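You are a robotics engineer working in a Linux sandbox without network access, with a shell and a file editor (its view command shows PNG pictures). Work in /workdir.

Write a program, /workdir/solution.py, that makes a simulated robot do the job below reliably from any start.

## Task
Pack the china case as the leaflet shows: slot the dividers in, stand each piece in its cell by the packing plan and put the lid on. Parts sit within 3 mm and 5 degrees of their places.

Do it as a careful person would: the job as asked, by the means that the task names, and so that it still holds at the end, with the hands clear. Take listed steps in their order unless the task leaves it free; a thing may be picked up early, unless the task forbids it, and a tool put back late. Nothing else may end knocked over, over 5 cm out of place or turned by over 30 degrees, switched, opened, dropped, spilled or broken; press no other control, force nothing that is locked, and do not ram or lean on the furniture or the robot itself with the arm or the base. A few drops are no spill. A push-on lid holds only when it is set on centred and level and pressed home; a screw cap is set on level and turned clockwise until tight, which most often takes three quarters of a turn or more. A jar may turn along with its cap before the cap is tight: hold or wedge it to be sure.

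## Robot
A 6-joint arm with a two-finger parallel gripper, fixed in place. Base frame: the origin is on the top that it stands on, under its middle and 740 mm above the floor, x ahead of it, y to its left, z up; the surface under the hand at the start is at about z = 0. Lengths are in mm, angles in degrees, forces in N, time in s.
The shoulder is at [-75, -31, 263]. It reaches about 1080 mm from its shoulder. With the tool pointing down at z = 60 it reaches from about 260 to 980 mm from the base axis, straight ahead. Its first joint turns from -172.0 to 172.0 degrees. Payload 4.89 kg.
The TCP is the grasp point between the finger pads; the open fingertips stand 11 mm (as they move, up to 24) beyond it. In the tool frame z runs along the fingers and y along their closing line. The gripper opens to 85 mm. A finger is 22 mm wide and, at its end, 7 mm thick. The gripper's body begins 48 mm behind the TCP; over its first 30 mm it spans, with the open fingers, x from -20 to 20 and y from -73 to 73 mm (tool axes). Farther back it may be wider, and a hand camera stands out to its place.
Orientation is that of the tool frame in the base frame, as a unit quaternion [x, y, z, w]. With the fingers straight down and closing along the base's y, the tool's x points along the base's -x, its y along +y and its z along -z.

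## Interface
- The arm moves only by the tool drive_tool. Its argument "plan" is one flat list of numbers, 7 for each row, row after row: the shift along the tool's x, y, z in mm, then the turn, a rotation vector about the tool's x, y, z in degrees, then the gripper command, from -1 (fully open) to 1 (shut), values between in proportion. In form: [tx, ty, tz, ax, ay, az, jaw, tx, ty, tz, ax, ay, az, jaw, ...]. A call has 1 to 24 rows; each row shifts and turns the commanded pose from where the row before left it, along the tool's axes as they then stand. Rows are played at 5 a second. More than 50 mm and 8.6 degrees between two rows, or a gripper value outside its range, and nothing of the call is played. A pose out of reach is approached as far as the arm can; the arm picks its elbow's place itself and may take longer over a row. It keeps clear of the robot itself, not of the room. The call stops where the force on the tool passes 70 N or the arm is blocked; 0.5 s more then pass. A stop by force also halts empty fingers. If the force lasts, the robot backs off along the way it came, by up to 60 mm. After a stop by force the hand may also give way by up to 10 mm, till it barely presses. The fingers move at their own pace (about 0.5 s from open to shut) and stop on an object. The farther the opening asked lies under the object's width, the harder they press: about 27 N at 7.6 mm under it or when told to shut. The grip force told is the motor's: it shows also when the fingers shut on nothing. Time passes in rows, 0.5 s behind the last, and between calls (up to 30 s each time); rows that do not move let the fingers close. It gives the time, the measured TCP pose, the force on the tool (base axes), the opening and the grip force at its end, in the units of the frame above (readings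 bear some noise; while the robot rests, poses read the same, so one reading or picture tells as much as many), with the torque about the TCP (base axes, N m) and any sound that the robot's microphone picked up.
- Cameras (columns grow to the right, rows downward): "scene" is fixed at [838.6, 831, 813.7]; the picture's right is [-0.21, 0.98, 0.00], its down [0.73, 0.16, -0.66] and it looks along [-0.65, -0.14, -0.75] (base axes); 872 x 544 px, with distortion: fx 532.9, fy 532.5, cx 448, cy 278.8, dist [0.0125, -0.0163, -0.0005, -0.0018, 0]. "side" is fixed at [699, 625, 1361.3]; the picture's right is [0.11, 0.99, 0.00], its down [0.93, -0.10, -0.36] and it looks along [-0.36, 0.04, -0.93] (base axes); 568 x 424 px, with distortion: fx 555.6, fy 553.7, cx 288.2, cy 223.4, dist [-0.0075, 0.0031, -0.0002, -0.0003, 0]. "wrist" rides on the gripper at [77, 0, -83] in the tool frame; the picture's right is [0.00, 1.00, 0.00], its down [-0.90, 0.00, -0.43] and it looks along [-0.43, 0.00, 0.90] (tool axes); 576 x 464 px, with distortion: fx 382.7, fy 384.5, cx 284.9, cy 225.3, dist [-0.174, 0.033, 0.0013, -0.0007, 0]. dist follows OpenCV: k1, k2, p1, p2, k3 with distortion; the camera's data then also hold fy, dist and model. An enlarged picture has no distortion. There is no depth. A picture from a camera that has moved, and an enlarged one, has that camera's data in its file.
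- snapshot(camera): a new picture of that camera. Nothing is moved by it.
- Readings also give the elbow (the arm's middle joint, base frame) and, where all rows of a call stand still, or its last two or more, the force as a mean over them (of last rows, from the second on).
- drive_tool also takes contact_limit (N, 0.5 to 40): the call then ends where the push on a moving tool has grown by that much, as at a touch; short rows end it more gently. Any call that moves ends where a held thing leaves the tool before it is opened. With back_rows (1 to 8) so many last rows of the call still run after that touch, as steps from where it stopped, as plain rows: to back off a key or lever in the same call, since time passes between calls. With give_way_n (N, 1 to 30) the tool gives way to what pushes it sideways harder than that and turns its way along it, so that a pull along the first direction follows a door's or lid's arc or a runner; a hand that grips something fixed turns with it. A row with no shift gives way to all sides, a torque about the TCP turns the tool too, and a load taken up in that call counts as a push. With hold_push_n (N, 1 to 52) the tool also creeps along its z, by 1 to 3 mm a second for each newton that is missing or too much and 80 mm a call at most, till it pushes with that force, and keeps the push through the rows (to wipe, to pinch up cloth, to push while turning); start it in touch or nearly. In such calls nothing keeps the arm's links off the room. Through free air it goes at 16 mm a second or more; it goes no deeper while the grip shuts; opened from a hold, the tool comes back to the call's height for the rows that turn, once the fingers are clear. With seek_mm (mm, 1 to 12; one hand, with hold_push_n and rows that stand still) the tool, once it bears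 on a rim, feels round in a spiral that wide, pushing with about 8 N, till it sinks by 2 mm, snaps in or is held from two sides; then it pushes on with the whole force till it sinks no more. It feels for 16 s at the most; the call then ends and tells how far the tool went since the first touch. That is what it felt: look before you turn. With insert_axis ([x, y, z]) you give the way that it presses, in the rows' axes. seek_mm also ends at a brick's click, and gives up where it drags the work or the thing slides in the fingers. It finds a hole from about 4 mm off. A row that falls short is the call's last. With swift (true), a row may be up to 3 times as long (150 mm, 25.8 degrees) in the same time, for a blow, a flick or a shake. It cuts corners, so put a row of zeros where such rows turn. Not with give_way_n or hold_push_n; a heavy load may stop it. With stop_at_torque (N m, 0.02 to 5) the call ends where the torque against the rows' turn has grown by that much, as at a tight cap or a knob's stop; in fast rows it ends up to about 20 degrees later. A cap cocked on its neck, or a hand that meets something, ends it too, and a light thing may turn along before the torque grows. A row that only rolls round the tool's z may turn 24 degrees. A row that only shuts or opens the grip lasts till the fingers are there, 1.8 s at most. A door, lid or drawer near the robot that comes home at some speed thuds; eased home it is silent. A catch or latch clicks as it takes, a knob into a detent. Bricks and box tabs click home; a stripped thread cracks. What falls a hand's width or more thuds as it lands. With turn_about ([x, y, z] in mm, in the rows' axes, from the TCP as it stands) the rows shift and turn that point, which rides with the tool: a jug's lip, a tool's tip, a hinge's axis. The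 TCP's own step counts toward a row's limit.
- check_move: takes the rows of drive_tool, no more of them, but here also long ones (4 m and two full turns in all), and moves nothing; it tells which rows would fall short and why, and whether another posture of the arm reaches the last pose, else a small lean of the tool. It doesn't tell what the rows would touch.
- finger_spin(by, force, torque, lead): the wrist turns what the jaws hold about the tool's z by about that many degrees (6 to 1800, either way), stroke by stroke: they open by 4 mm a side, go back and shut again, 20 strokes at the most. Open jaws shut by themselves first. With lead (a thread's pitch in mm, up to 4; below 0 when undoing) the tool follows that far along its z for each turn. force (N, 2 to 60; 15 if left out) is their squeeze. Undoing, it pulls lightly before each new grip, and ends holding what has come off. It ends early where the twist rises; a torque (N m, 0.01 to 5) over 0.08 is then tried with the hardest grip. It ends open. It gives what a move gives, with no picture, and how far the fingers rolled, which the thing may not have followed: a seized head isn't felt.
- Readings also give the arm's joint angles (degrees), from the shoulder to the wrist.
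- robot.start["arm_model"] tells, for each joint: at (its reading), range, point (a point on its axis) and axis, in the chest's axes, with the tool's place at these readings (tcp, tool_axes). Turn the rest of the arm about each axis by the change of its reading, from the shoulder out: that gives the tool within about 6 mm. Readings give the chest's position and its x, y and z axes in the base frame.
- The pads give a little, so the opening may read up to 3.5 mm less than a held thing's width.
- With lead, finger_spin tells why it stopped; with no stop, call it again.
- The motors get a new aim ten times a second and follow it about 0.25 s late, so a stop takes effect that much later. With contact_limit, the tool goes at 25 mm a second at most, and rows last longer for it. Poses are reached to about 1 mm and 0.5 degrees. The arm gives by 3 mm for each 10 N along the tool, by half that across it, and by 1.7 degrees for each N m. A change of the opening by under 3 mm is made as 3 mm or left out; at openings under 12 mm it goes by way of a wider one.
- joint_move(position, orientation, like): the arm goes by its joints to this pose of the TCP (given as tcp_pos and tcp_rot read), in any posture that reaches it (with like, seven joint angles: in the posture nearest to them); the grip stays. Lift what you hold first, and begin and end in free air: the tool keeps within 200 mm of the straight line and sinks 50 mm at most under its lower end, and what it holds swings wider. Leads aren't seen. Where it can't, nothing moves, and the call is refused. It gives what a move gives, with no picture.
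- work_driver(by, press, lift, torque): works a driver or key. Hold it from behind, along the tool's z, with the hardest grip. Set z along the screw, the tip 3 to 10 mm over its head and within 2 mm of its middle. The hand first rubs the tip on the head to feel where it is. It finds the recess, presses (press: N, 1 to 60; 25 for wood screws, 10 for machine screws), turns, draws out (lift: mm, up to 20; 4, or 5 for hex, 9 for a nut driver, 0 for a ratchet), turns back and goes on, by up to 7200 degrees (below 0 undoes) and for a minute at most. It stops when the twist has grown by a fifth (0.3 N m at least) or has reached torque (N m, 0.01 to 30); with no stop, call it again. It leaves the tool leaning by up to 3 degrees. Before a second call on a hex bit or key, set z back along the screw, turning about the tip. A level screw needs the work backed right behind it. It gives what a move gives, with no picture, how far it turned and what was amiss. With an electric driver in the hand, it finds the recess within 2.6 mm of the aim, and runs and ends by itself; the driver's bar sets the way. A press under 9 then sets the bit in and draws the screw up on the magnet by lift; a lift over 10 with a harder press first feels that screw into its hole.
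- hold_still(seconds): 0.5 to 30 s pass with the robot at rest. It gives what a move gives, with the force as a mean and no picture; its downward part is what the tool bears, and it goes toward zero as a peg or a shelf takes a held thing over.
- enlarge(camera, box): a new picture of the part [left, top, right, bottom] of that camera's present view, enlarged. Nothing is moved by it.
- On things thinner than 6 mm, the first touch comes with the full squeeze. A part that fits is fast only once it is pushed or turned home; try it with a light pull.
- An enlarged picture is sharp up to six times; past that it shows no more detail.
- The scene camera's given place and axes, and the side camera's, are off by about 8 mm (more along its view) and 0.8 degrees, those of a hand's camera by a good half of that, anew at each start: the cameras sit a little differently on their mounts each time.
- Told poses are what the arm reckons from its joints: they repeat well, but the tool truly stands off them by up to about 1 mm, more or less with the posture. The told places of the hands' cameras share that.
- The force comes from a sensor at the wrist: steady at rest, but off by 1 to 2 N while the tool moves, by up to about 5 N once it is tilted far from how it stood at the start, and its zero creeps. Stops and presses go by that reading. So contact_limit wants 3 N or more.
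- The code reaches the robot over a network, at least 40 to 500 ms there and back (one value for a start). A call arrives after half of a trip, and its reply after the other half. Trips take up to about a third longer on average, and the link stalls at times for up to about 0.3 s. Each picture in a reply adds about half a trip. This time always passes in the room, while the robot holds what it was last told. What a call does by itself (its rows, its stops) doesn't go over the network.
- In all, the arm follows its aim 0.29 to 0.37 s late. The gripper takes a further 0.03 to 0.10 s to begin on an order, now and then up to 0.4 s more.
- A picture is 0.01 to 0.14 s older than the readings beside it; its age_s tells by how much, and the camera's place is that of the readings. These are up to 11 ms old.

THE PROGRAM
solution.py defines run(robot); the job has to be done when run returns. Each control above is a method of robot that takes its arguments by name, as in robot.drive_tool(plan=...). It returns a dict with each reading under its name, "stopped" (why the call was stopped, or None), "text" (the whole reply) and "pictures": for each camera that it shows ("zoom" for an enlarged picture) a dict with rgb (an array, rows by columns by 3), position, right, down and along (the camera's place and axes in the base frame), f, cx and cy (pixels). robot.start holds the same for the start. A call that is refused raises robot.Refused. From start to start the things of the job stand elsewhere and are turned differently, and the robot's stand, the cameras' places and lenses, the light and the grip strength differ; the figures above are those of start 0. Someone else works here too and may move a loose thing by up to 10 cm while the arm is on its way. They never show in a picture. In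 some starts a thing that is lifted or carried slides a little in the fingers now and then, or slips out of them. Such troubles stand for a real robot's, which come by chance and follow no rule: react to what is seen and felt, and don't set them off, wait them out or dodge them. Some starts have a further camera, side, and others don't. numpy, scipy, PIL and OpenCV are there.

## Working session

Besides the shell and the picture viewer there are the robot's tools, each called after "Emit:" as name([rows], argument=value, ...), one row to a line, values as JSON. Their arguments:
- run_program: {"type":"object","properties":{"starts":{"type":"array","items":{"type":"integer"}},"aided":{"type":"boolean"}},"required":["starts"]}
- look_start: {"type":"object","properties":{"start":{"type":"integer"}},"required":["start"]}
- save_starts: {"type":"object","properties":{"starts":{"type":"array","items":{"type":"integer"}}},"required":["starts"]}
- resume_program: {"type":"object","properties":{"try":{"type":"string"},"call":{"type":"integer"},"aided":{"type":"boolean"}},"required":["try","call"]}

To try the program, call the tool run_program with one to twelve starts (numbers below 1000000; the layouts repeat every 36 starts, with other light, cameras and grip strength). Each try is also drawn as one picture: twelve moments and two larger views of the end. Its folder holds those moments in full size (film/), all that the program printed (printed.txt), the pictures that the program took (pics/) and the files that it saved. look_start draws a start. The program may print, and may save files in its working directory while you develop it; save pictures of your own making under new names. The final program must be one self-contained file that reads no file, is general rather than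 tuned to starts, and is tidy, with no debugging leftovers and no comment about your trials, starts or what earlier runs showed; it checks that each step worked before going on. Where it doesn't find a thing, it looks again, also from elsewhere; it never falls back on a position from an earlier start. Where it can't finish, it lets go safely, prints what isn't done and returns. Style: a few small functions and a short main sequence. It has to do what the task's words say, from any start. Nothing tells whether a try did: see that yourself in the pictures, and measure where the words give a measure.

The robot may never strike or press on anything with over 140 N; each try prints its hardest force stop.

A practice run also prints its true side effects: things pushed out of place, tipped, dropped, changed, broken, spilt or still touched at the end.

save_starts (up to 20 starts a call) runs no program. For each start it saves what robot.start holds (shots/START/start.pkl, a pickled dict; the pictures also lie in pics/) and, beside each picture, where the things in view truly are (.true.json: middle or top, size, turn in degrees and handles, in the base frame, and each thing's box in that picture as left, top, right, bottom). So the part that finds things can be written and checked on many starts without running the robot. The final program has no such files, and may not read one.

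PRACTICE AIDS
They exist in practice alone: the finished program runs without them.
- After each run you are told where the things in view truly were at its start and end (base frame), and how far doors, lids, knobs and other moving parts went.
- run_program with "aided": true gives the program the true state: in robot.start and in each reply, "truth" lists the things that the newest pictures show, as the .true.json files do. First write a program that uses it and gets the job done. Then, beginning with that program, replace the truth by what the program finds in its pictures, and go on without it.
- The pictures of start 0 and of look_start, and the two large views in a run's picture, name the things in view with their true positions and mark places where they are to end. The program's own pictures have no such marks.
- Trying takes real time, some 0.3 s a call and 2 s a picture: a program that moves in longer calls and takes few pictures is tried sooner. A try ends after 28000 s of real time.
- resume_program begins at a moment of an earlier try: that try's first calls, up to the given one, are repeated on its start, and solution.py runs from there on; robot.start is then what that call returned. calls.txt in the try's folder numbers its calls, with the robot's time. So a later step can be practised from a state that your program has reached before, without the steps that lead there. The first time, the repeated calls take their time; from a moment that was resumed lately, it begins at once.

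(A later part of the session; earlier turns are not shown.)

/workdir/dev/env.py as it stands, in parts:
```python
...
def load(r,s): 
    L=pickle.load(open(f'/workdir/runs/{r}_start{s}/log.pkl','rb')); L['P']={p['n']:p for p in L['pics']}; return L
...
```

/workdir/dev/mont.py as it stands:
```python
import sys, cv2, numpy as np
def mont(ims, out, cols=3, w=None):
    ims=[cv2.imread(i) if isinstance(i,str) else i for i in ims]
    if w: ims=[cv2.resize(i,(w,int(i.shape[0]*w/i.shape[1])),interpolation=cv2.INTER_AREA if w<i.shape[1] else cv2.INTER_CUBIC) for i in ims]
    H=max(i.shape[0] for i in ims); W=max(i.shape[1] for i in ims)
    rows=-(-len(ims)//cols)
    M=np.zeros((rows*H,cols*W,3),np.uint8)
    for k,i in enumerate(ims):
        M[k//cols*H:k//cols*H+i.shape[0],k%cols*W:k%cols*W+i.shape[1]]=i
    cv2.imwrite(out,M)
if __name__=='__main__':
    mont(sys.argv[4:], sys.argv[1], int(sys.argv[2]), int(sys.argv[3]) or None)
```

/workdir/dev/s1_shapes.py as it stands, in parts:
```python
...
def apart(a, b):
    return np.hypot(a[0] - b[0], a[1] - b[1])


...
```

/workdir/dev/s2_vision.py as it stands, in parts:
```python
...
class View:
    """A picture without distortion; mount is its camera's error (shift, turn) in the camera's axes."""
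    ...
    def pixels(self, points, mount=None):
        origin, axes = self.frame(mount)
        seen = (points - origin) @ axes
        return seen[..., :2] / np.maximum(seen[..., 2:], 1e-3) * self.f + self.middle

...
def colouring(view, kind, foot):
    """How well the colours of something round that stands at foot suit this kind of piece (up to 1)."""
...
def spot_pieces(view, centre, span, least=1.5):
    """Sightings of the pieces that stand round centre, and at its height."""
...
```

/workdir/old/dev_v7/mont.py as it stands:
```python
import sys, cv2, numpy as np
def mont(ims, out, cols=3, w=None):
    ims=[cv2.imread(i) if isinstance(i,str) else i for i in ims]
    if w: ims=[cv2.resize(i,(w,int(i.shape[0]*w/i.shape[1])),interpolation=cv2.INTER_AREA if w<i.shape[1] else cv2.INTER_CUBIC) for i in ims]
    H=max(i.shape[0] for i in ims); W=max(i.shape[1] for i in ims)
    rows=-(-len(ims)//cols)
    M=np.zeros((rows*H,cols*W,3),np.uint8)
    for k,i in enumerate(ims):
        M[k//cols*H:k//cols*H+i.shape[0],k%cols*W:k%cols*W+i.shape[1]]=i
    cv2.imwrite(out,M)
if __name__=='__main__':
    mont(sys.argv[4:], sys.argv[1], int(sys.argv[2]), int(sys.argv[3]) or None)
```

Emit:
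run_program(starts=[26,27,28,29,30,31,32,33,34,35], aided=false)

```text
start 26: the program ran to its end; ended at 697 s after 517 calls; force stops 0; side effects: none; picture: runs/039_start26/film.png
truly, at the start (base frame, mm): china case middle [512.0, 113.0, 25.0], turned 144.0 degrees; long divider middle [853.0, 256.0, 26.0], turned -137.0 degrees; short divider middle [859.0, 357.0, 26.0], turned -137.0 degrees; short divider middle [752.0, 258.0, 26.0], turned -137.0 degrees; short divider middle [829.0, 282.0, 26.0], turned -137.0 degrees; egg cup middle [452.0, -203.0, 31.0], turned 39.0 degrees; egg cup middle [615.0, -72.0, 31.0], turned -28.0 degrees; egg cup middle [362.0, 44.0, 31.0], turned 121.0 degrees; egg cup middle [402.0, -23.0, 31.0], turned -89.0 degrees; cordial cup middle [478.0, -86.0, 32.0], turned -28.0 degrees; cordial cup middle [241.0, -103.0, 32.0], turned 7.0 degrees; salt shaker middle [349.0, -183.0, 33.0], turned 163.0 degrees; pepper shaker middle [291.0, -361.0, 33.0], turned -150.0 degrees; china case lid middle [609.0, 371.0, 33.0], turned -162.0 degrees
truly, at the end (base frame, mm): china case middle [512.0, 113.0, 25.0], turned 144.0 degrees; long divider middle [512.0, 114.0, 29.0], turned 144.0 degrees; short divider middle [467.0, 146.0, 29.0], turned -126.0 degrees; short divider middle [558.0, 81.0, 29.0], turned -126.0 degrees; short divider middle [513.0, 114.0, 29.0], turned -126.0 degrees; egg cup middle [428.0, 141.0, 39.0], turned 92.0 degrees; egg cup middle [564.0, 43.0, 39.0], turned 17.0 degrees; egg cup middle [552.0, 120.0, 39.0], turned 166.0 degrees; egg cup middle [473.0, 108.0, 39.0], turned -45.0 degrees; cordial cup middle [597.0, 86.0, 40.0], turned 17.0 degrees; cordial cup middle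 [505.0, 152.0, 40.0], turned -15.0 degrees; salt shaker middle [462.0, 185.0, 41.0], turned -151.0 degrees; pepper shaker middle [520.0, 75.0, 41.0], turned -107.0 degrees; china case lid middle [513.0, 114.0, 73.0], turned 144.0 degrees

start 27: the program ran to its end; ended at 769 s after 553 calls; force stops 0; side effects: none; picture: runs/039_start27/film.png
truly, at the start (base frame, mm): china case middle [590.0, -173.0, 25.0], turned -50.0 degrees; long divider middle [547.0, 165.0, 26.0], turned -35.0 degrees; short divider middle [447.0, 149.0, 26.0], turned -35.0 degrees; short divider middle [567.0, 66.0, 26.0], turned -35.0 degrees; short divider middle [527.0, 136.0, 26.0], turned -35.0 degrees; egg cup middle [653.0, -59.0, 31.0], turned 59.0 degrees; egg cup middle [946.0, -348.0, 31.0], turned 131.0 degrees; egg cup middle [891.0, -468.0, 31.0], turned 150.0 degrees; egg cup middle [765.0, -255.0, 31.0], turned 26.0 degrees; cordial cup middle [857.0, -223.0, 32.0], turned 122.0 degrees; cordial cup middle [806.0, -172.0, 32.0], turned -17.0 degrees; salt shaker middle [851.0, -382.0, 33.0], turned 109.0 degrees; pepper shaker middle [756.0, -379.0, 33.0], turned -143.0 degrees; china case lid middle [361.0, 53.0, 33.0], turned -47.0 degrees
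truly, at the end (base frame, mm): china case middle [590.0, -174.0, 25.0], turned -50.0 degrees; long divider middle [590.0, -174.0, 29.0], turned -50.0 degrees; short divider middle [554.0, -132.0, 29.0], turned 40.0 degrees; short divider middle [626.0, -217.0, 29.0], turned 40.0 degrees; short divider middle [590.0, -174.0, 29.0], turned 40.0 degrees; egg cup middle [556.0, -93.0, 39.0], turned 14.0 degrees; egg cup middle [666.0, -220.0, 39.0], turned 106.0 degrees; egg cup middle [551.0, -172.0, 39.0], turned 135.0 degrees; egg cup middle [629.0, -178.0, 39.0], turned 72.0 degrees; cordial cup middle [586.0, -212.0, 40.0], turned 70.0 degrees; cordial cup middle [515.0, -128.0, 40.0], turned -63.0 degrees; salt shaker middle [623.0, -257.0, 41.0], turned 154.0 degrees; pepper shaker middle [593.0, -136.0, 41.0], turned 172.0 degrees; china case lid middle [589.0, -174.0, 73.0], turned 130.0 degrees

start 28: the program ran to its end; ended at 651 s after 529 calls; force stops 0; side effects: none; picture: runs/039_start28/film.png
truly, at the start (base frame, mm): china case middle [539.0, -291.0, 25.0], turned -46.0 degrees; long divider middle [458.0, 40.0, 26.0], turned -55.0 degrees; short divider middle [359.0, 61.0, 26.0], turned -55.0 degrees; short divider middle [441.0, -60.0, 26.0], turned -55.0 degrees; short divider middle [429.0, 20.0, 26.0], turned -55.0 degrees; egg cup middle [684.0, -206.0, 31.0], turned -4.0 degrees; egg cup middle [932.0, -489.0, 31.0], turned 66.0 degrees; egg cup middle [719.0, -273.0, 31.0], turned -145.0 degrees; egg cup middle [789.0, -615.0, 31.0], turned 73.0 degrees; cordial cup middle [675.0, -533.0, 32.0], turned 124.0 degrees; cordial cup middle [549.0, -535.0, 32.0], turned 28.0 degrees; salt shaker middle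 [730.0, -402.0, 33.0], turned 13.0 degrees; pepper shaker middle [617.0, -624.0, 33.0], turned 96.0 degrees; china case lid middle [256.0, -172.0, 33.0], turned -70.0 degrees
truly, at the end (base frame, mm): china case middle [539.0, -291.0, 25.0], turned -46.0 degrees; long divider middle [539.0, -291.0, 29.0], turned 134.0 degrees; short divider middle [500.0, -251.0, 29.0], turned -136.0 degrees; short divider middle [578.0, -331.0, 29.0], turned -136.0 degrees; short divider middle [539.0, -290.0, 29.0], turned -136.0 degrees; egg cup middle [501.0, -213.0, 39.0], turned 40.0 degrees; egg cup middle [617.0, -332.0, 39.0], turned 45.0 degrees; egg cup middle [579.0, -293.0, 39.0], turned -100.0 degrees; egg cup middle [499.0, -291.0, 39.0], turned 68.0 degrees; cordial cup middle [460.0, -248.0, 40.0], turned 79.0 degrees; cordial cup middle [537.0, -330.0, 40.0], turned -18.0 degrees; salt shaker middle [577.0, -371.0, 41.0], turned 58.0 degrees; pepper shaker middle [540.0, -252.0, 41.0], turned 141.0 degrees; china case lid middle [539.0, -291.0, 73.0], turned -46.0 degrees

start 29: the program ran to its end; ended at 651 s after 553 calls; force stops 0; side effects: none; picture: runs/039_start29/film.png
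truly, at the start (base frame, mm): china case middle [615.0, -105.0, 25.0], turned 40.0 degrees; long divider middle [524.0, 193.0, 26.0], turned -34.0 degrees; short divider middle [424.0, 176.0, 26.0], turned -34.0 degrees; short divider middle [545.0, 94.0, 26.0], turned -34.0 degrees; short divider middle [504.0, 164.0, 26.0], turned -34.0 degrees; egg cup middle [924.0, -360.0, 31.0], turned 62.0 degrees; egg cup middle [724.0, -245.0, 31.0], turned 77.0 degrees; egg cup middle [471.0, -266.0, 31.0], turned -157.0 degrees; egg cup middle [830.0, -377.0, 31.0], turned -167.0 degrees; cordial cup middle [848.0, -220.0, 32.0], turned 159.0 degrees; cordial cup middle [622.0, -366.0, 32.0], turned -12.0 degrees; salt shaker middle [760.0, -462.0, 33.0], turned -140.0 degrees; pepper shaker middle [933.0, -574.0, 33.0], turned 8.0 degrees; china case lid middle [306.0, -4.0, 33.0], turned -13.0 degrees; divider rack middle [504.0, 164.0, 9.0], turned -34.0 degrees; leaflet middle [749.0, 183.0, 133.0], turned -45.0 degrees
truly, at the end (base frame, mm): china case middle [616.0, -107.0, 25.0], turned 40.0 degrees; long divider middle [617.0, -107.0, 29.0], turned 40.0 degrees; short divider middle [573.0, -143.0, 29.0], turned 130.0 degrees; short divider middle [659.0, -71.0, 29.0], turned -50.0 degrees; short divider middle [617.0, -107.0, 29.0], turned -50.0 degrees; egg cup middle [534.0, -140.0, 39.0], turned 16.0 degrees; egg cup middle [662.0, -31.0, 39.0], turned 32.0 degrees; egg cup middle [619.0, -68.0, 39.0], turned 167.0 degrees; egg cup middle [612.0, -147.0, 39.0], turned 148.0 degrees; cordial cup middle [848.0, -220.0, 32.0], turned 159.0 degrees; cordial cup middle [622.0, -366.0, 32.0], turned -12.0 degrees; salt shaker middle [760.0, -462.0, 33.0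], turned -140.0 degrees; pepper shaker middle [933.0, -574.0, 33.0], turned 8.0 degrees; china case lid middle [306.0, -4.0, 33.0], turned -13.0 degrees
Stopped, as the pepper shaker is no longer there. Not done: pepper shaker, salt shaker, cordial cup, cordial cup, lid.

start 30: the program ran to its end; ended at 749 s after 612 calls; force stops 0; side effects: none; picture: runs/039_start30/film.png
truly, at the start (base frame, mm): china case middle [523.0, -297.0, 25.0], turned -45.0 degrees; long divider middle [542.0, -21.0, 26.0], turned -56.0 degrees; short divider middle [443.0, -1.0, 26.0], turned -56.0 degrees; short divider middle [525.0, -121.0, 26.0], turned -56.0 degrees; short divider middle [513.0, -41.0, 26.0], turned -56.0 degrees; egg cup middle [881.0, -369.0, 31.0], turned -165.0 degrees; egg cup middle [558.0, -497.0, 31.0], turned 76.0 degrees; egg cup middle [671.0, -264.0, 31.0], turned -82.0 degrees; egg cup middle [851.0, -692.0, 31.0], turned 5.0 degrees; cordial cup middle [951.0, -454.0, 32.0], turned -160.0 degrees; cordial cup middle [714.0, -441.0, 32.0], turned 23.0 degrees; salt shaker middle [759.0, -222.0, 33.0], turned -25.0 degrees; pepper shaker middle [444.0, -554.0, 33.0], turned -33.0 degrees; china case lid middle [304.0, -117.0, 33.0], turned -57.0 degrees; divider rack middle [513.0, -41.0, 9.0], turned -56.0 degrees
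truly, at the end (base frame, mm): china case middle [523.0, -298.0, 25.0], turned -45.0 degrees; long divider middle [523.0, -299.0, 29.0], turned 135.0 degrees; short divider middle [483.0, -259.0, 29.0], turned -135.0 degrees; short divider middle [562.0, -338.0, 29.0], turned -135.0 degrees; short divider middle [523.0, -298.0, 29.0], turned -135.0 degrees; egg cup middle [484.0, -220.0, 39.0], turned -120.0 degrees; egg cup middle [601.0, -338.0, 39.0], turned 32.0 degrees; egg cup middle [563.0, -298.0, 39.0], turned -93.0 degrees; egg cup middle [484.0, -299.0, 39.0], turned 35.0 degrees; cordial cup middle [524.0, -337.0, 40.0], turned 164.0 degrees; cordial cup middle [445.0, -259.0, 40.0], turned 68.0 degrees; salt shaker middle [562.0, -378.0, 41.0], turned 19.0 degrees; pepper shaker middle [523.0, -259.0, 41.0], turned 11.0 degrees; china case lid middle [523.0, -299.0, 73.0], turned -45.0 degrees; divider rack middle [513.0, -41.0, 9.0], turned -56.0 degrees

start 31: the program ran to its end; ended at 696 s after 514 calls; force stops 0; side effects: none; picture: runs/039_start31/film.png
truly, at the start (base frame, mm): china case middle [648.0, -285.0, 25.0], turned -47.0 degrees; long divider middle [542.0, 57.0, 26.0], turned -68.0 degrees; short divider middle [450.0, 99.0, 26.0], turned -68.0 degrees; short divider middle [504.0, -37.0, 26.0], turned -68.0 degrees; short divider middle [509.0, 44.0, 26.0], turned -68.0 degrees; egg cup middle [874.0, -451.0, 31.0], turned 166.0 degrees; egg cup middle [964.0, -437.0, 31.0], turned 147.0 degrees; egg cup middle [490.0, -528.0, 31.0], turned -140.0 degrees; egg cup middle [884.0, -307.0, 31.0], turned -137.0 degrees; cordial cup middle [830.0, -221.0, 32.0], turned -18.0 degrees; cordial cup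 middle [844.0, -367.0, 32.0], turned 2.0 degrees; salt shaker middle [736.0, -118.0, 33.0], turned 107.0 degrees; pepper shaker middle [745.0, -451.0, 33.0], turned 168.0 degrees; china case lid middle [340.0, -176.0, 33.0], turned -24.0 degrees; divider rack middle [509.0, 44.0, 9.0], turned -68.0 degrees; leaflet middle [736.0, 125.0, 133.0], turned -46.0 degrees
truly, at the end (base frame, mm): china case middle [648.0, -285.0, 25.0], turned -47.0 degrees; long divider middle [647.0, -285.0, 29.0], turned 133.0 degrees; short divider middle [609.0, -244.0, 29.0], turned -137.0 degrees; short divider middle [647.0, -285.0, 29.0], turned -137.0 degrees; short divider middle [686.0, -325.0, 29.0], turned -137.0 degrees; egg cup middle [724.0, -326.0, 39.0], turned 152.0 degrees; egg cup middle [612.0, -204.0, 39.0], turned 112.0 degrees; egg cup middle [608.0, -284.0, 39.0], turned 176.0 degrees; egg cup middle [686.0, -287.0, 39.0], turned 178.0 degrees; cordial cup middle [646.0, -325.0, 40.0], turned 27.0 degrees; cordial cup middle [569.0, -244.0, 40.0], turned -42.0 degrees; salt shaker middle [683.0, -365.0, 41.0], turned 61.0 degrees; pepper shaker middle [649.0, -244.0, 41.0], turned -147.0 degrees; china case lid middle [647.0, -285.0, 73.0], turned 133.0 degrees

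start 32: the program ran to its end; ended at 626 s after 527 calls; force stops 0; side effects: none; picture: runs/039_start32/film.png
truly, at the start (base frame, mm): china case middle [512.0, -176.0, 25.0], turned 2.0 degrees; long divider middle [435.0, 207.0, 26.0], turned -41.0 degrees; short divider middle [334.0, 202.0, 26.0], turned -41.0 degrees; short divider middle [444.0, 106.0, 26.0], turned -41.0 degrees; short divider middle [412.0, 181.0, 26.0], turned -41.0 degrees; egg cup middle [662.0, -292.0, 31.0], turned -168.0 degrees; egg cup middle [860.0, -366.0, 31.0], turned -145.0 degrees; egg cup middle [477.0, -420.0, 31.0], turned 51.0 degrees; egg cup middle [770.0, -52.0, 31.0], turned -107.0 degrees; cordial cup middle [845.0, -116.0, 32.0], turned -9.0 degrees; cordial cup middle [779.0, -192.0, 32.0], turned -71.0 degrees; salt shaker middle [812.0, -284.0, 33.0], turned -108.0 degrees; pepper shaker middle [946.0, -262.0, 33.0], turned 39.0 degrees; china case lid middle [258.0, -22.0, 33.0], turned -47.0 degrees
truly, at the end (base frame, mm): china case middle [512.0, -176.0, 25.0], turned 2.0 degrees; long divider middle [512.0, -176.0, 29.0], turned 2.0 degrees; short divider middle [456.0, -178.0, 29.0], turned -88.0 degrees; short divider middle [568.0, -174.0, 29.0], turned -88.0 degrees; short divider middle [512.0, -176.0, 29.0], turned -88.0 degrees; egg cup middle [593.0, -145.0, 39.0], turned 148.0 degrees; egg cup middle [426.0, -151.0, 39.0], turned 170.0 degrees; egg cup middle [484.0, -205.0, 39.0], turned -152.0 degrees; cordial cup middle [428.0, -207.0, 40.0], turned -55.0 degrees; cordial cup middle [541.0, -204.0, 40.0], turned -115.0 degrees; salt shaker middle [596.0, -201.0, 41.0], turned -152.0 degrees; pepper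 shaker middle [482.0, -150.0, 41.0], turned -25.0 degrees; china case lid middle [511.0, -176.0, 73.0], turned 2.0 degrees

start 33: the program ran to its end; ended at 681 s after 515 calls; force stops 0; side effects: none; picture: runs/039_start33/film.png
truly, at the start (base frame, mm): china case middle [492.0, -397.0, 25.0], turned -85.0 degrees; long divider middle [376.0, -56.0, 26.0], turned -48.0 degrees; short divider middle [275.0, -50.0, 26.0], turned -48.0 degrees; short divider middle [374.0, -157.0, 26.0], turned -48.0 degrees; short divider middle [350.0, -80.0, 26.0], turned -48.0 degrees; egg cup middle [624.0, -262.0, 31.0], turned -44.0 degrees; egg cup middle [873.0, -518.0, 31.0], turned 97.0 degrees; egg cup middle [532.0, -633.0, 31.0], turned 17.0 degrees; egg cup middle [752.0, -530.0, 31.0], turned 49.0 degrees; cordial cup middle [635.0, -654.0, 32.0], turned 127.0 degrees; cordial cup middle [654.0, -506.0, 32.0], turned 29.0 degrees; salt shaker middle [613.0, -573.0, 33.0], turned 85.0 degrees; pepper shaker middle [447.0, -684.0, 33.0], turned 42.0 degrees; china case lid middle [187.0, -282.0, 33.0], turned -61.0 degrees
truly, at the end (base frame, mm): china case middle [492.0, -397.0, 25.0], turned -85.0 degrees; long divider middle [491.0, -397.0, 29.0], turned -85.0 degrees; short divider middle [487.0, -341.0, 29.0], turned 5.0 degrees; short divider middle [496.0, -452.0, 29.0], turned 5.0 degrees; short divider middle [491.0, -396.0, 29.0], turned 5.0 degrees; egg cup middle [527.0, -477.0, 39.0], turned 1.0 degrees; egg cup middle [512.0, -310.0, 39.0], turned 43.0 degrees; egg cup middle [461.0, -371.0, 39.0], turned 62.0 degrees; egg cup middle [522.0, -422.0, 39.0], turned 93.0 degrees; cordial cup middle [456.0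, -315.0, 40.0], turned 82.0 degrees; cordial cup middle [466.0, -426.0, 40.0], turned 74.0 degrees; salt shaker middle [470.0, -483.0, 41.0], turned 131.0 degrees; pepper shaker middle [517.0, -366.0, 41.0], turned 92.0 degrees; china case lid middle [492.0, -396.0, 73.0], turned -86.0 degrees; leaflet middle [591.0, -27.0, 133.0], turned -44.0 degrees

start 34: the program ran to its end; ended at 793 s after 701 calls; force stops 0; side effects: none; picture: runs/039_start34/film.png
truly, at the start (base frame, mm): china case middle [534.0, -223.0, 25.0], turned -171.0 degrees; long divider middle [464.0, 104.0, 26.0], turned -44.0 degrees; short divider middle [363.0, 103.0, 26.0], turned -44.0 degrees; short divider middle [469.0, 3.0, 26.0], turned -44.0 degrees; short divider middle [440.0, 79.0, 26.0], turned -44.0 degrees; egg cup middle [778.0, -187.0, 31.0], turned 117.0 degrees; egg cup middle [636.0, -592.0, 31.0], turned -5.0 degrees; egg cup middle [887.0, -420.0, 31.0], turned 23.0 degrees; egg cup middle [953.0, -324.0, 31.0], turned 36.0 degrees; cordial cup middle [731.0, -355.0, 32.0], turned 62.0 degrees; cordial cup middle [580.0, -530.0, 32.0], turned -84.0 degrees; salt shaker middle [606.0, -393.0, 33.0], turned -65.0 degrees; pepper shaker middle [877.0, -296.0, 33.0], turned 41.0 degrees; china case lid middle [288.0, -73.0, 33.0], turned -44.0 degrees; leaflet middle [674.0, 145.0, 133.0], turned -48.0 degrees; divider rack middle [440.0, 79.0, 9.0], turned -44.0 degrees
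truly, at the end (base frame, mm): china case middle [534.0, -223.0, 25.0], turned -171.0 degrees; long divider middle [534.0, -223.0, 29.0], turned 9.0 degrees; short divider middle [589.0, -215.0, 29.0], turned -81.0 degrees; short divider middle [478.0, -232.0, 29.0], turned -81.0 degrees; short divider middle [533.0, -224.0, 29.0], turned -81.0 degrees; egg cup middle [454.0, -264.0, 39.0], turned 72.0 degrees; egg cup middle [619.0, -238.0, 39.0], turned -52.0 degrees; egg cup middle [556.0, -191.0, 39.0], turned 144.0 degrees; egg cup middle [510.0, -255.0, 39.0], turned 58.0 degrees; cordial cup middle [611.0, -182.0, 40.0], turned 18.0 degrees; cordial cup middle [502.0, -199.0, 40.0], turned -129.0 degrees; salt shaker middle [446.0, -209.0, 41.0], turned -109.0 degrees; pepper shaker middle [565.0, -247.0, 41.0], turned -5.0 degrees; china case lid middle [534.0, -224.0, 73.0], turned 9.0 degrees; divider rack middle [435.0, 72.0, 9.0], turned -45.0 degrees

start 35: the program ran to its end; ended at 703 s after 540 calls; force stops 0; side effects: none; picture: runs/039_start35/film.png
truly, at the start (base frame, mm): china case middle [591.0, -325.0, 25.0], turned -47.0 degrees; long divider middle [878.0, -426.0, 26.0], turned 164.0 degrees; short divider middle [967.0, -379.0, 26.0], turned 164.0 degrees; short divider middle [826.0, -339.0, 26.0], turned 164.0 degrees; short divider middle [887.0, -393.0, 26.0], turned 164.0 degrees; egg cup middle [480.0, -96.0, 31.0], turned -6.0 degrees; egg cup middle [377.0, -435.0, 31.0], turned 143.0 degrees; egg cup middle [386.0, -247.0, 31.0], turned 20.0 degrees; egg cup middle [262.0, -114.0, 31.0], turned -114.0 degrees; cordial cup middle [154.0, -439.0, 32.0], turned -111.0 degrees; cordial cup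 middle [631.0, -144.0, 32.0], turned 25.0 degrees; salt shaker middle [274.0, -347.0, 33.0], turned 0.0 degrees; pepper shaker middle [506.0, 47.0, 33.0], turned 160.0 degrees; china case lid middle [915.0, -168.0, 33.0], turned -171.0 degrees
truly, at the end (base frame, mm): china case middle [591.0, -326.0, 25.0], turned -47.0 degrees; long divider middle [592.0, -325.0, 29.0], turned 133.0 degrees; short divider middle [630.0, -366.0, 29.0], turned -137.0 degrees; short divider middle [553.0, -285.0, 29.0], turned -137.0 degrees; short divider middle [592.0, -325.0, 29.0], turned -137.0 degrees; egg cup middle [668.0, -368.0, 39.0], turned -50.0 degrees; egg cup middle [554.0, -246.0, 39.0], turned -172.0 degrees; egg cup middle [552.0, -326.0, 39.0], turned 65.0 degrees; egg cup middle [630.0, -327.0, 39.0], turned -129.0 degrees; cordial cup middle [513.0, -282.0, 40.0], turned -21.0 degrees; salt shaker middle [629.0, -406.0, 41.0], turned 45.0 degrees; pepper shaker middle [593.0, -286.0, 41.0], turned -156.0 degrees; china case lid middle [591.0, -326.0, 73.0], turned 133.0 degrees; leaflet middle [746.0, -605.0, 133.0], turned -179.0 degrees; packing plan middle [346.0, -571.0, 113.0], turned 180.0 degrees; divider rack middle [887.0, -393.0, 9.0], turned 164.0 degrees
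```

View /workdir/runs/039_start29/film.png

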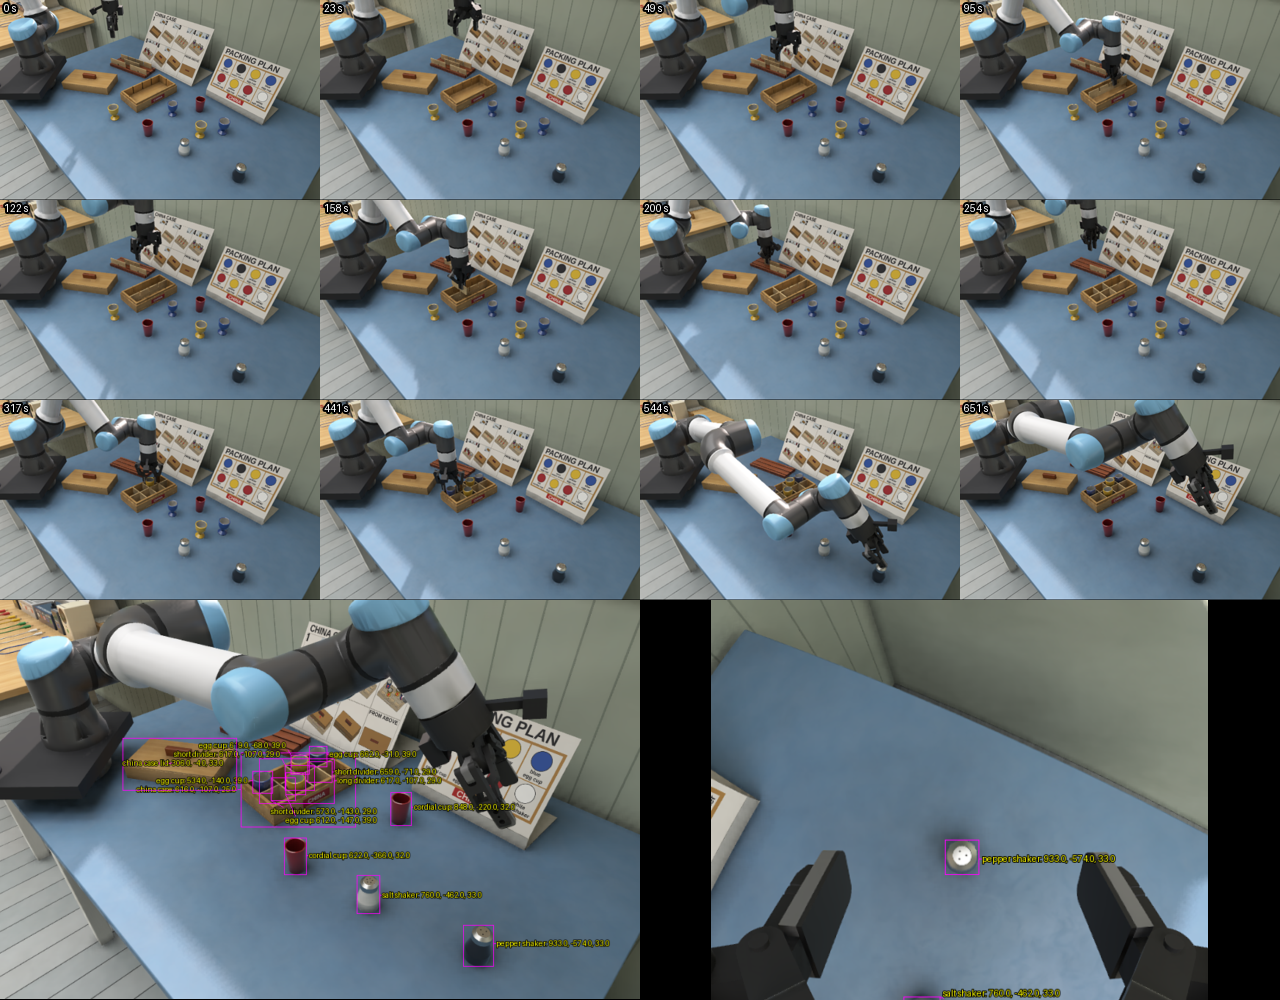

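```bash
cd /workdir; ls runs/039_start29 runs/039_start29/pics | head -20; ls runs/039_start29/pics | tail -40; tail -5 runs/039_start29/calls.txt | cut -c1-200; cat runs/039_start29/printed.txt | cut -c1-300
```

```text
runs/039_start29:
calls.txt
film
film.png
pics
printed.txt
solution.py

runs/039_start29/pics:
000_scene.json
000_scene.png
000_side.json
000_side.png
000_wrist.json
000_wrist.png
002_zoom.json
002_zoom.png
003_zoom.json
003_zoom.png
009_zoom.json
463_zoom.json
463_zoom.png
471_zoom.json
471_zoom.png
479_zoom.json
479_zoom.png
484_zoom.json
484_zoom.png
492_zoom.json
492_zoom.png
500_zoom.json
500_zoom.png
505_zoom.json
505_zoom.png
513_zoom.json
513_zoom.png
521_zoom.json
521_zoom.png
526_zoom.json
526_zoom.png
533_zoom.json
533_zoom.png
542_zoom.json
542_zoom.png
547_zoom.json
547_zoom.png
554_zoom.json
554_zoom.png
563_zoom.json
563_zoom.png
568_zoom.json
568_zoom.png
575_zoom.json
575_zoom.png
583_zoom.json
583_zoom.png
589_zoom.json
589_zoom.png
596_zoom.json
596_zoom.png
549 646.0 s enlarge
550 647.4 s drive_tool
551 648.6 s drive_tool
552 649.7 s drive_tool
553 651.4 s drive_tool
Stopped, as the pepper shaker is no longer there. Not done: pepper shaker, salt shaker, cordial cup, cordial cup, lid.
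```

```bash
cd /workdir && python3 - <<'E'
from PIL import Image
import json
ns=[533,542,547,554,563,568,589,596]
ims=[Image.open(f'runs/039_start29/pics/{n}_zoom.png') for n in ns]
print(ims[0].size)
W=400;H=int(400*ims[0].size[1]/ims[0].size[0])
o=Image.new('RGB',(4*W,2*H))
for i,im in enumerate(ims): o.paste(im.resize((W,H)),(i%4*W,i//4*H))
o.save('v/a.png')
print(json.load(open('runs/039_start29/pics/596_zoom.json')))
E
```

```text
(576, 461)
{'position': [934.0, -574.9, 228.9], 'right': [-0.339, -0.9407, 0.0048], 'down': [-0.9184, 0.3298, -0.2184], 'along': [0.2039, -0.0784, -0.9759], 'f': 312.9, 'cx': 283.0, 'cy': 224.2, 'age_s': 0.076}
```

View /workdir/v/a.png

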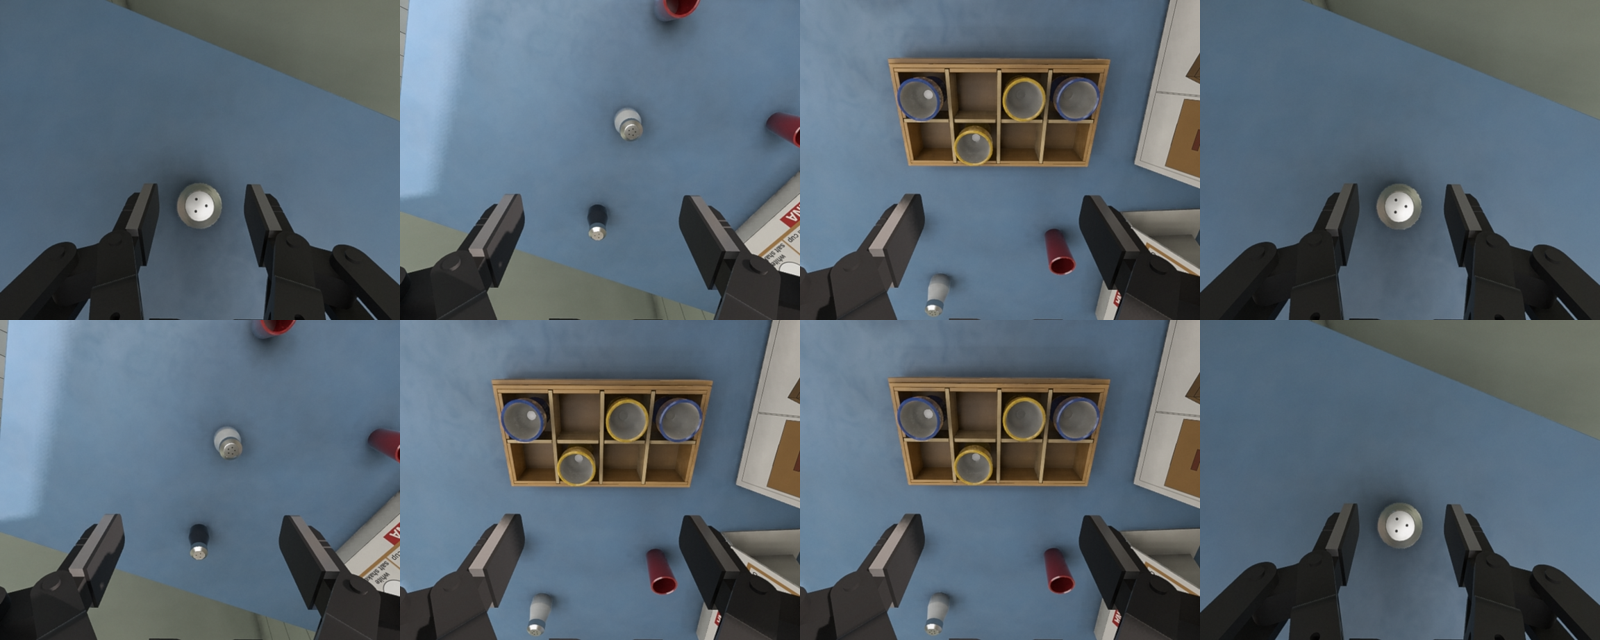

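```bash
cd /workdir && cat dev/env.py 2>/dev/null | head -20; cat > dev/t_over.py <<'E'
import sys,glob,pickle,json,numpy as np
from PIL import Image
from multiprocessing import Pool
src=''.join(open(f).read() for f in sorted(glob.glob('/workdir/dev/s[1-9]_*.py')))
def note(*a): pass
exec(src)
def load(run,n):
    j=json.load(open(f'{run}/pics/{n}_zoom.json')); j['rgb']=np.array(Image.open(f'{run}/pics/{n}_zoom.png').convert('RGB')); return j
for n in (533,554,596):
    v=View(load('/workdir/runs/039_start29',n),np.zeros(6)); print(n,spot_pieces(v,np.array([933,-574,0.]),45,1.25))
def one(d):
    try: L=pickle.load(open(d+'/log.pkl','rb'))
    except Exception: return []
    out=[]
    for p in L['pics']:
        if p['camera']!='wrist': continue
        for t in p['truth'] or []:
            if 'shaker' in t['name'] and t['tilt']<3 and t['centre'][2]<43:
                foot=np.array([*t['centre'][:2],0 if t['centre'][2]<36 else 8.]); lens=np.array(p['pic']['position'])-foot
                r=np.hypot(*lens[:2])/lens[2]
                if r<.3:
                    v=View(p['pic'],L['mount'])
                    s=[s for s in spot_pieces(v,foot,45,1.25) if apart(s.foot,foot)<10]
                    if s: out.append((r,lens[2],foot[2],t['name'][:4],s[0].kind,colouring(v,'white',s[0].foot),d[-14:],p['n']))
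    return out
if __name__=='__main__':
    D=[d for d in sorted(glob.glob('/workdir/runs/0[23]*')) if d.split('/')[-1][:3]>='023']
    R=sum(Pool(4).map(one,D),[]); pickle.dump(R,open('/workdir/dev/over.pkl','wb'))
    for lo,hi in ((0,.03),(.03,.06),(.06,.09),(.09,.12),(.12,.16),(.16,.2),(.2,.3)):
        for z in (0,8):
            for nm in('pepp','salt'):
                x=[r[5] for r in R if lo<=r[0]<hi and r[3]==nm and r[2]==z]
                if x: print(lo,hi,z,nm,len(x),'pale min %.2f max %.2f'%(min(x),max(x)),'wrong',sum((a>.5)!=(nm=='salt') for a in x))
E
nproc; time timeout 560 python3 dev/t_over.py
```

```text
import sys,time,pickle,glob; sys.path.insert(0,'/workdir/dev')
from mont import *
def note(*a): pass
exec(''.join(open(f).read() for f in sorted(glob.glob('/workdir/dev/s[1-9]_*.py'))))
np.set_printoptions(precision=2,suppress=True,linewidth=170)
def load(r,s): 
    L=pickle.load(open(f'/workdir/runs/{r}_start{s}/log.pkl','rb')); L['P']={p['n']:p for p in L['pics']}; return L
def V(L,n): return View(L['P'][n]['pic'],L['mount'])
2
533 [Sighting(score=np.float64(1.6343997976054316), kind='white', foot=array([ 931.89685473, -578.32080329,    0.        ]))]
554 [Sighting(score=np.float64(1.705856766908065), kind='white', foot=array([ 932.13044925, -578.44455481,    0.        ]))]
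596 [Sighting(score=np.float64(1.623495193949917), kind='white', foot=array([ 931.99471959, -578.26349443,    0.        ]))]
0 0.03 0 pepp 1 pale min 0.22 max 0.22 wrong 0
0 0.03 0 salt 10 pale min 0.96 max 1.00 wrong 0
0.03 0.06 0 pepp 5 pale min 0.00 max 0.31 wrong 0
0.03 0.06 0 salt 12 pale min 0.76 max 1.00 wrong 0
0.06 0.09 0 pepp 12 pale min 0.00 max 0.34 wrong 0
0.06 0.09 0 salt 12 pale min 0.04 max 1.00 wrong 1
0.06 0.09 8 pepp 7 pale min 0.00 max 1.00 wrong 3
0.09 0.12 0 pepp 19 pale min 0.00 max 0.21 wrong 0
0.09 0.12 0 salt 14 pale min 0.73 max 1.00 wrong 0
0.09 0.12 8 pepp 2 pale min 0.15 max 0.19 wrong 0
0.12 0.16 0 pepp 41 pale min 0.00 max 1.00 wrong 6
0.12 0.16 0 salt 11 pale min 0.97 max 1.00 wrong 0
0.12 0.16 8 pepp 15 pale min 0.00 max 0.77 wrong 2
0.16 0.2 0 pepp 22 pale min 0.00 max 0.09 wrong 0
0.16 0.2 0 salt 8 pale min 0.34 max 1.00 wrong 1
0.16 0.2 8 pepp 221 pale min 0.00 max 0.65 wrong 29
0.2 0.3 0 pepp 79 pale min 0.00 max 0.00 wrong 0
0.2 0.3 0 salt 51 pale min 1.00 max 1.00 wrong 0
0.2 0.3 8 pepp 51 pale min 0.00 max 0.58 wrong 2
0.2 0.3 8 salt 36 pale min 0.14 max 1.00 wrong 17
real	0m23.835s
user	0m38.809s
sys	0m5.689s
```

```bash
cd /workdir && cat > /tmp/w.py <<'E'
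exec(open('/workdir/dev/env.py').read())
from PIL import Image, ImageDraw
R=pickle.load(open('/workdir/dev/over.pkl','rb'))
W=[r for r in R if r[2]==0 and (r[5]>.5)!=(r[3]=='salt')]
o=Image.new('RGB',(4*380,2*306))
for i,r in enumerate(W[:8]):
    d=[d for d in glob.glob('/workdir/runs/0[23]*') if d[-14:]==r[6]][0]
    L=pickle.load(open(d+'/log.pkl','rb')); p=[p for p in L['pics'] if p['n']==r[7]][0]
    print(np.round(r[:2],2),r[3:],p['tag'],p['opening'])
    t=[t for t in p['truth'] if t['name'][:4]==r[3]][0]
    v=View(p['pic'],L['mount']); c=v.pixels(np.array([*t['centre'][:2],60.]))
    im=Image.fromarray(p['pic']['rgb']); ImageDraw.Draw(im).ellipse([*(c-50),*(c+50)],outline='lime')
    o.paste(im.resize((380,306)),(i%4*380,i//4*306))
o.save('/workdir/v/a.png')
E
python3 /tmp/w.py
```

```text
[  0.15 304.3 ] ('pepp', 'white', 1.0, 'ns/023_start50', 62) pieces 85.3
[  0.16 302.8 ] ('pepp', 'white', 1.0, 'ns/023_start50', 106) pressed 84.7
[  0.15 302.4 ] ('pepp', 'dark', np.float32(0.9586222), 'ns/023_start50', 416) placed 85.3
[  0.15 302.3 ] ('pepp', 'dark', 1.0, 'ns/023_start50', 420) sits 85.3
[  0.16 302.8 ] ('pepp', 'dark', 1.0, 'ns/023_start50', 446) placed 85.3
[  0.16 302.7 ] ('pepp', 'dark', 1.0, 'ns/023_start50', 450) sits 85.3
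[  0.08 253.9 ] ('salt', 'dark', np.float32(0.035491228), 'ns/027_start24', 320) guess 85.1
[  0.18 281.6 ] ('salt', 'dark', np.float32(0.3439879), '/037_start4043', 36) pin 85.1
```

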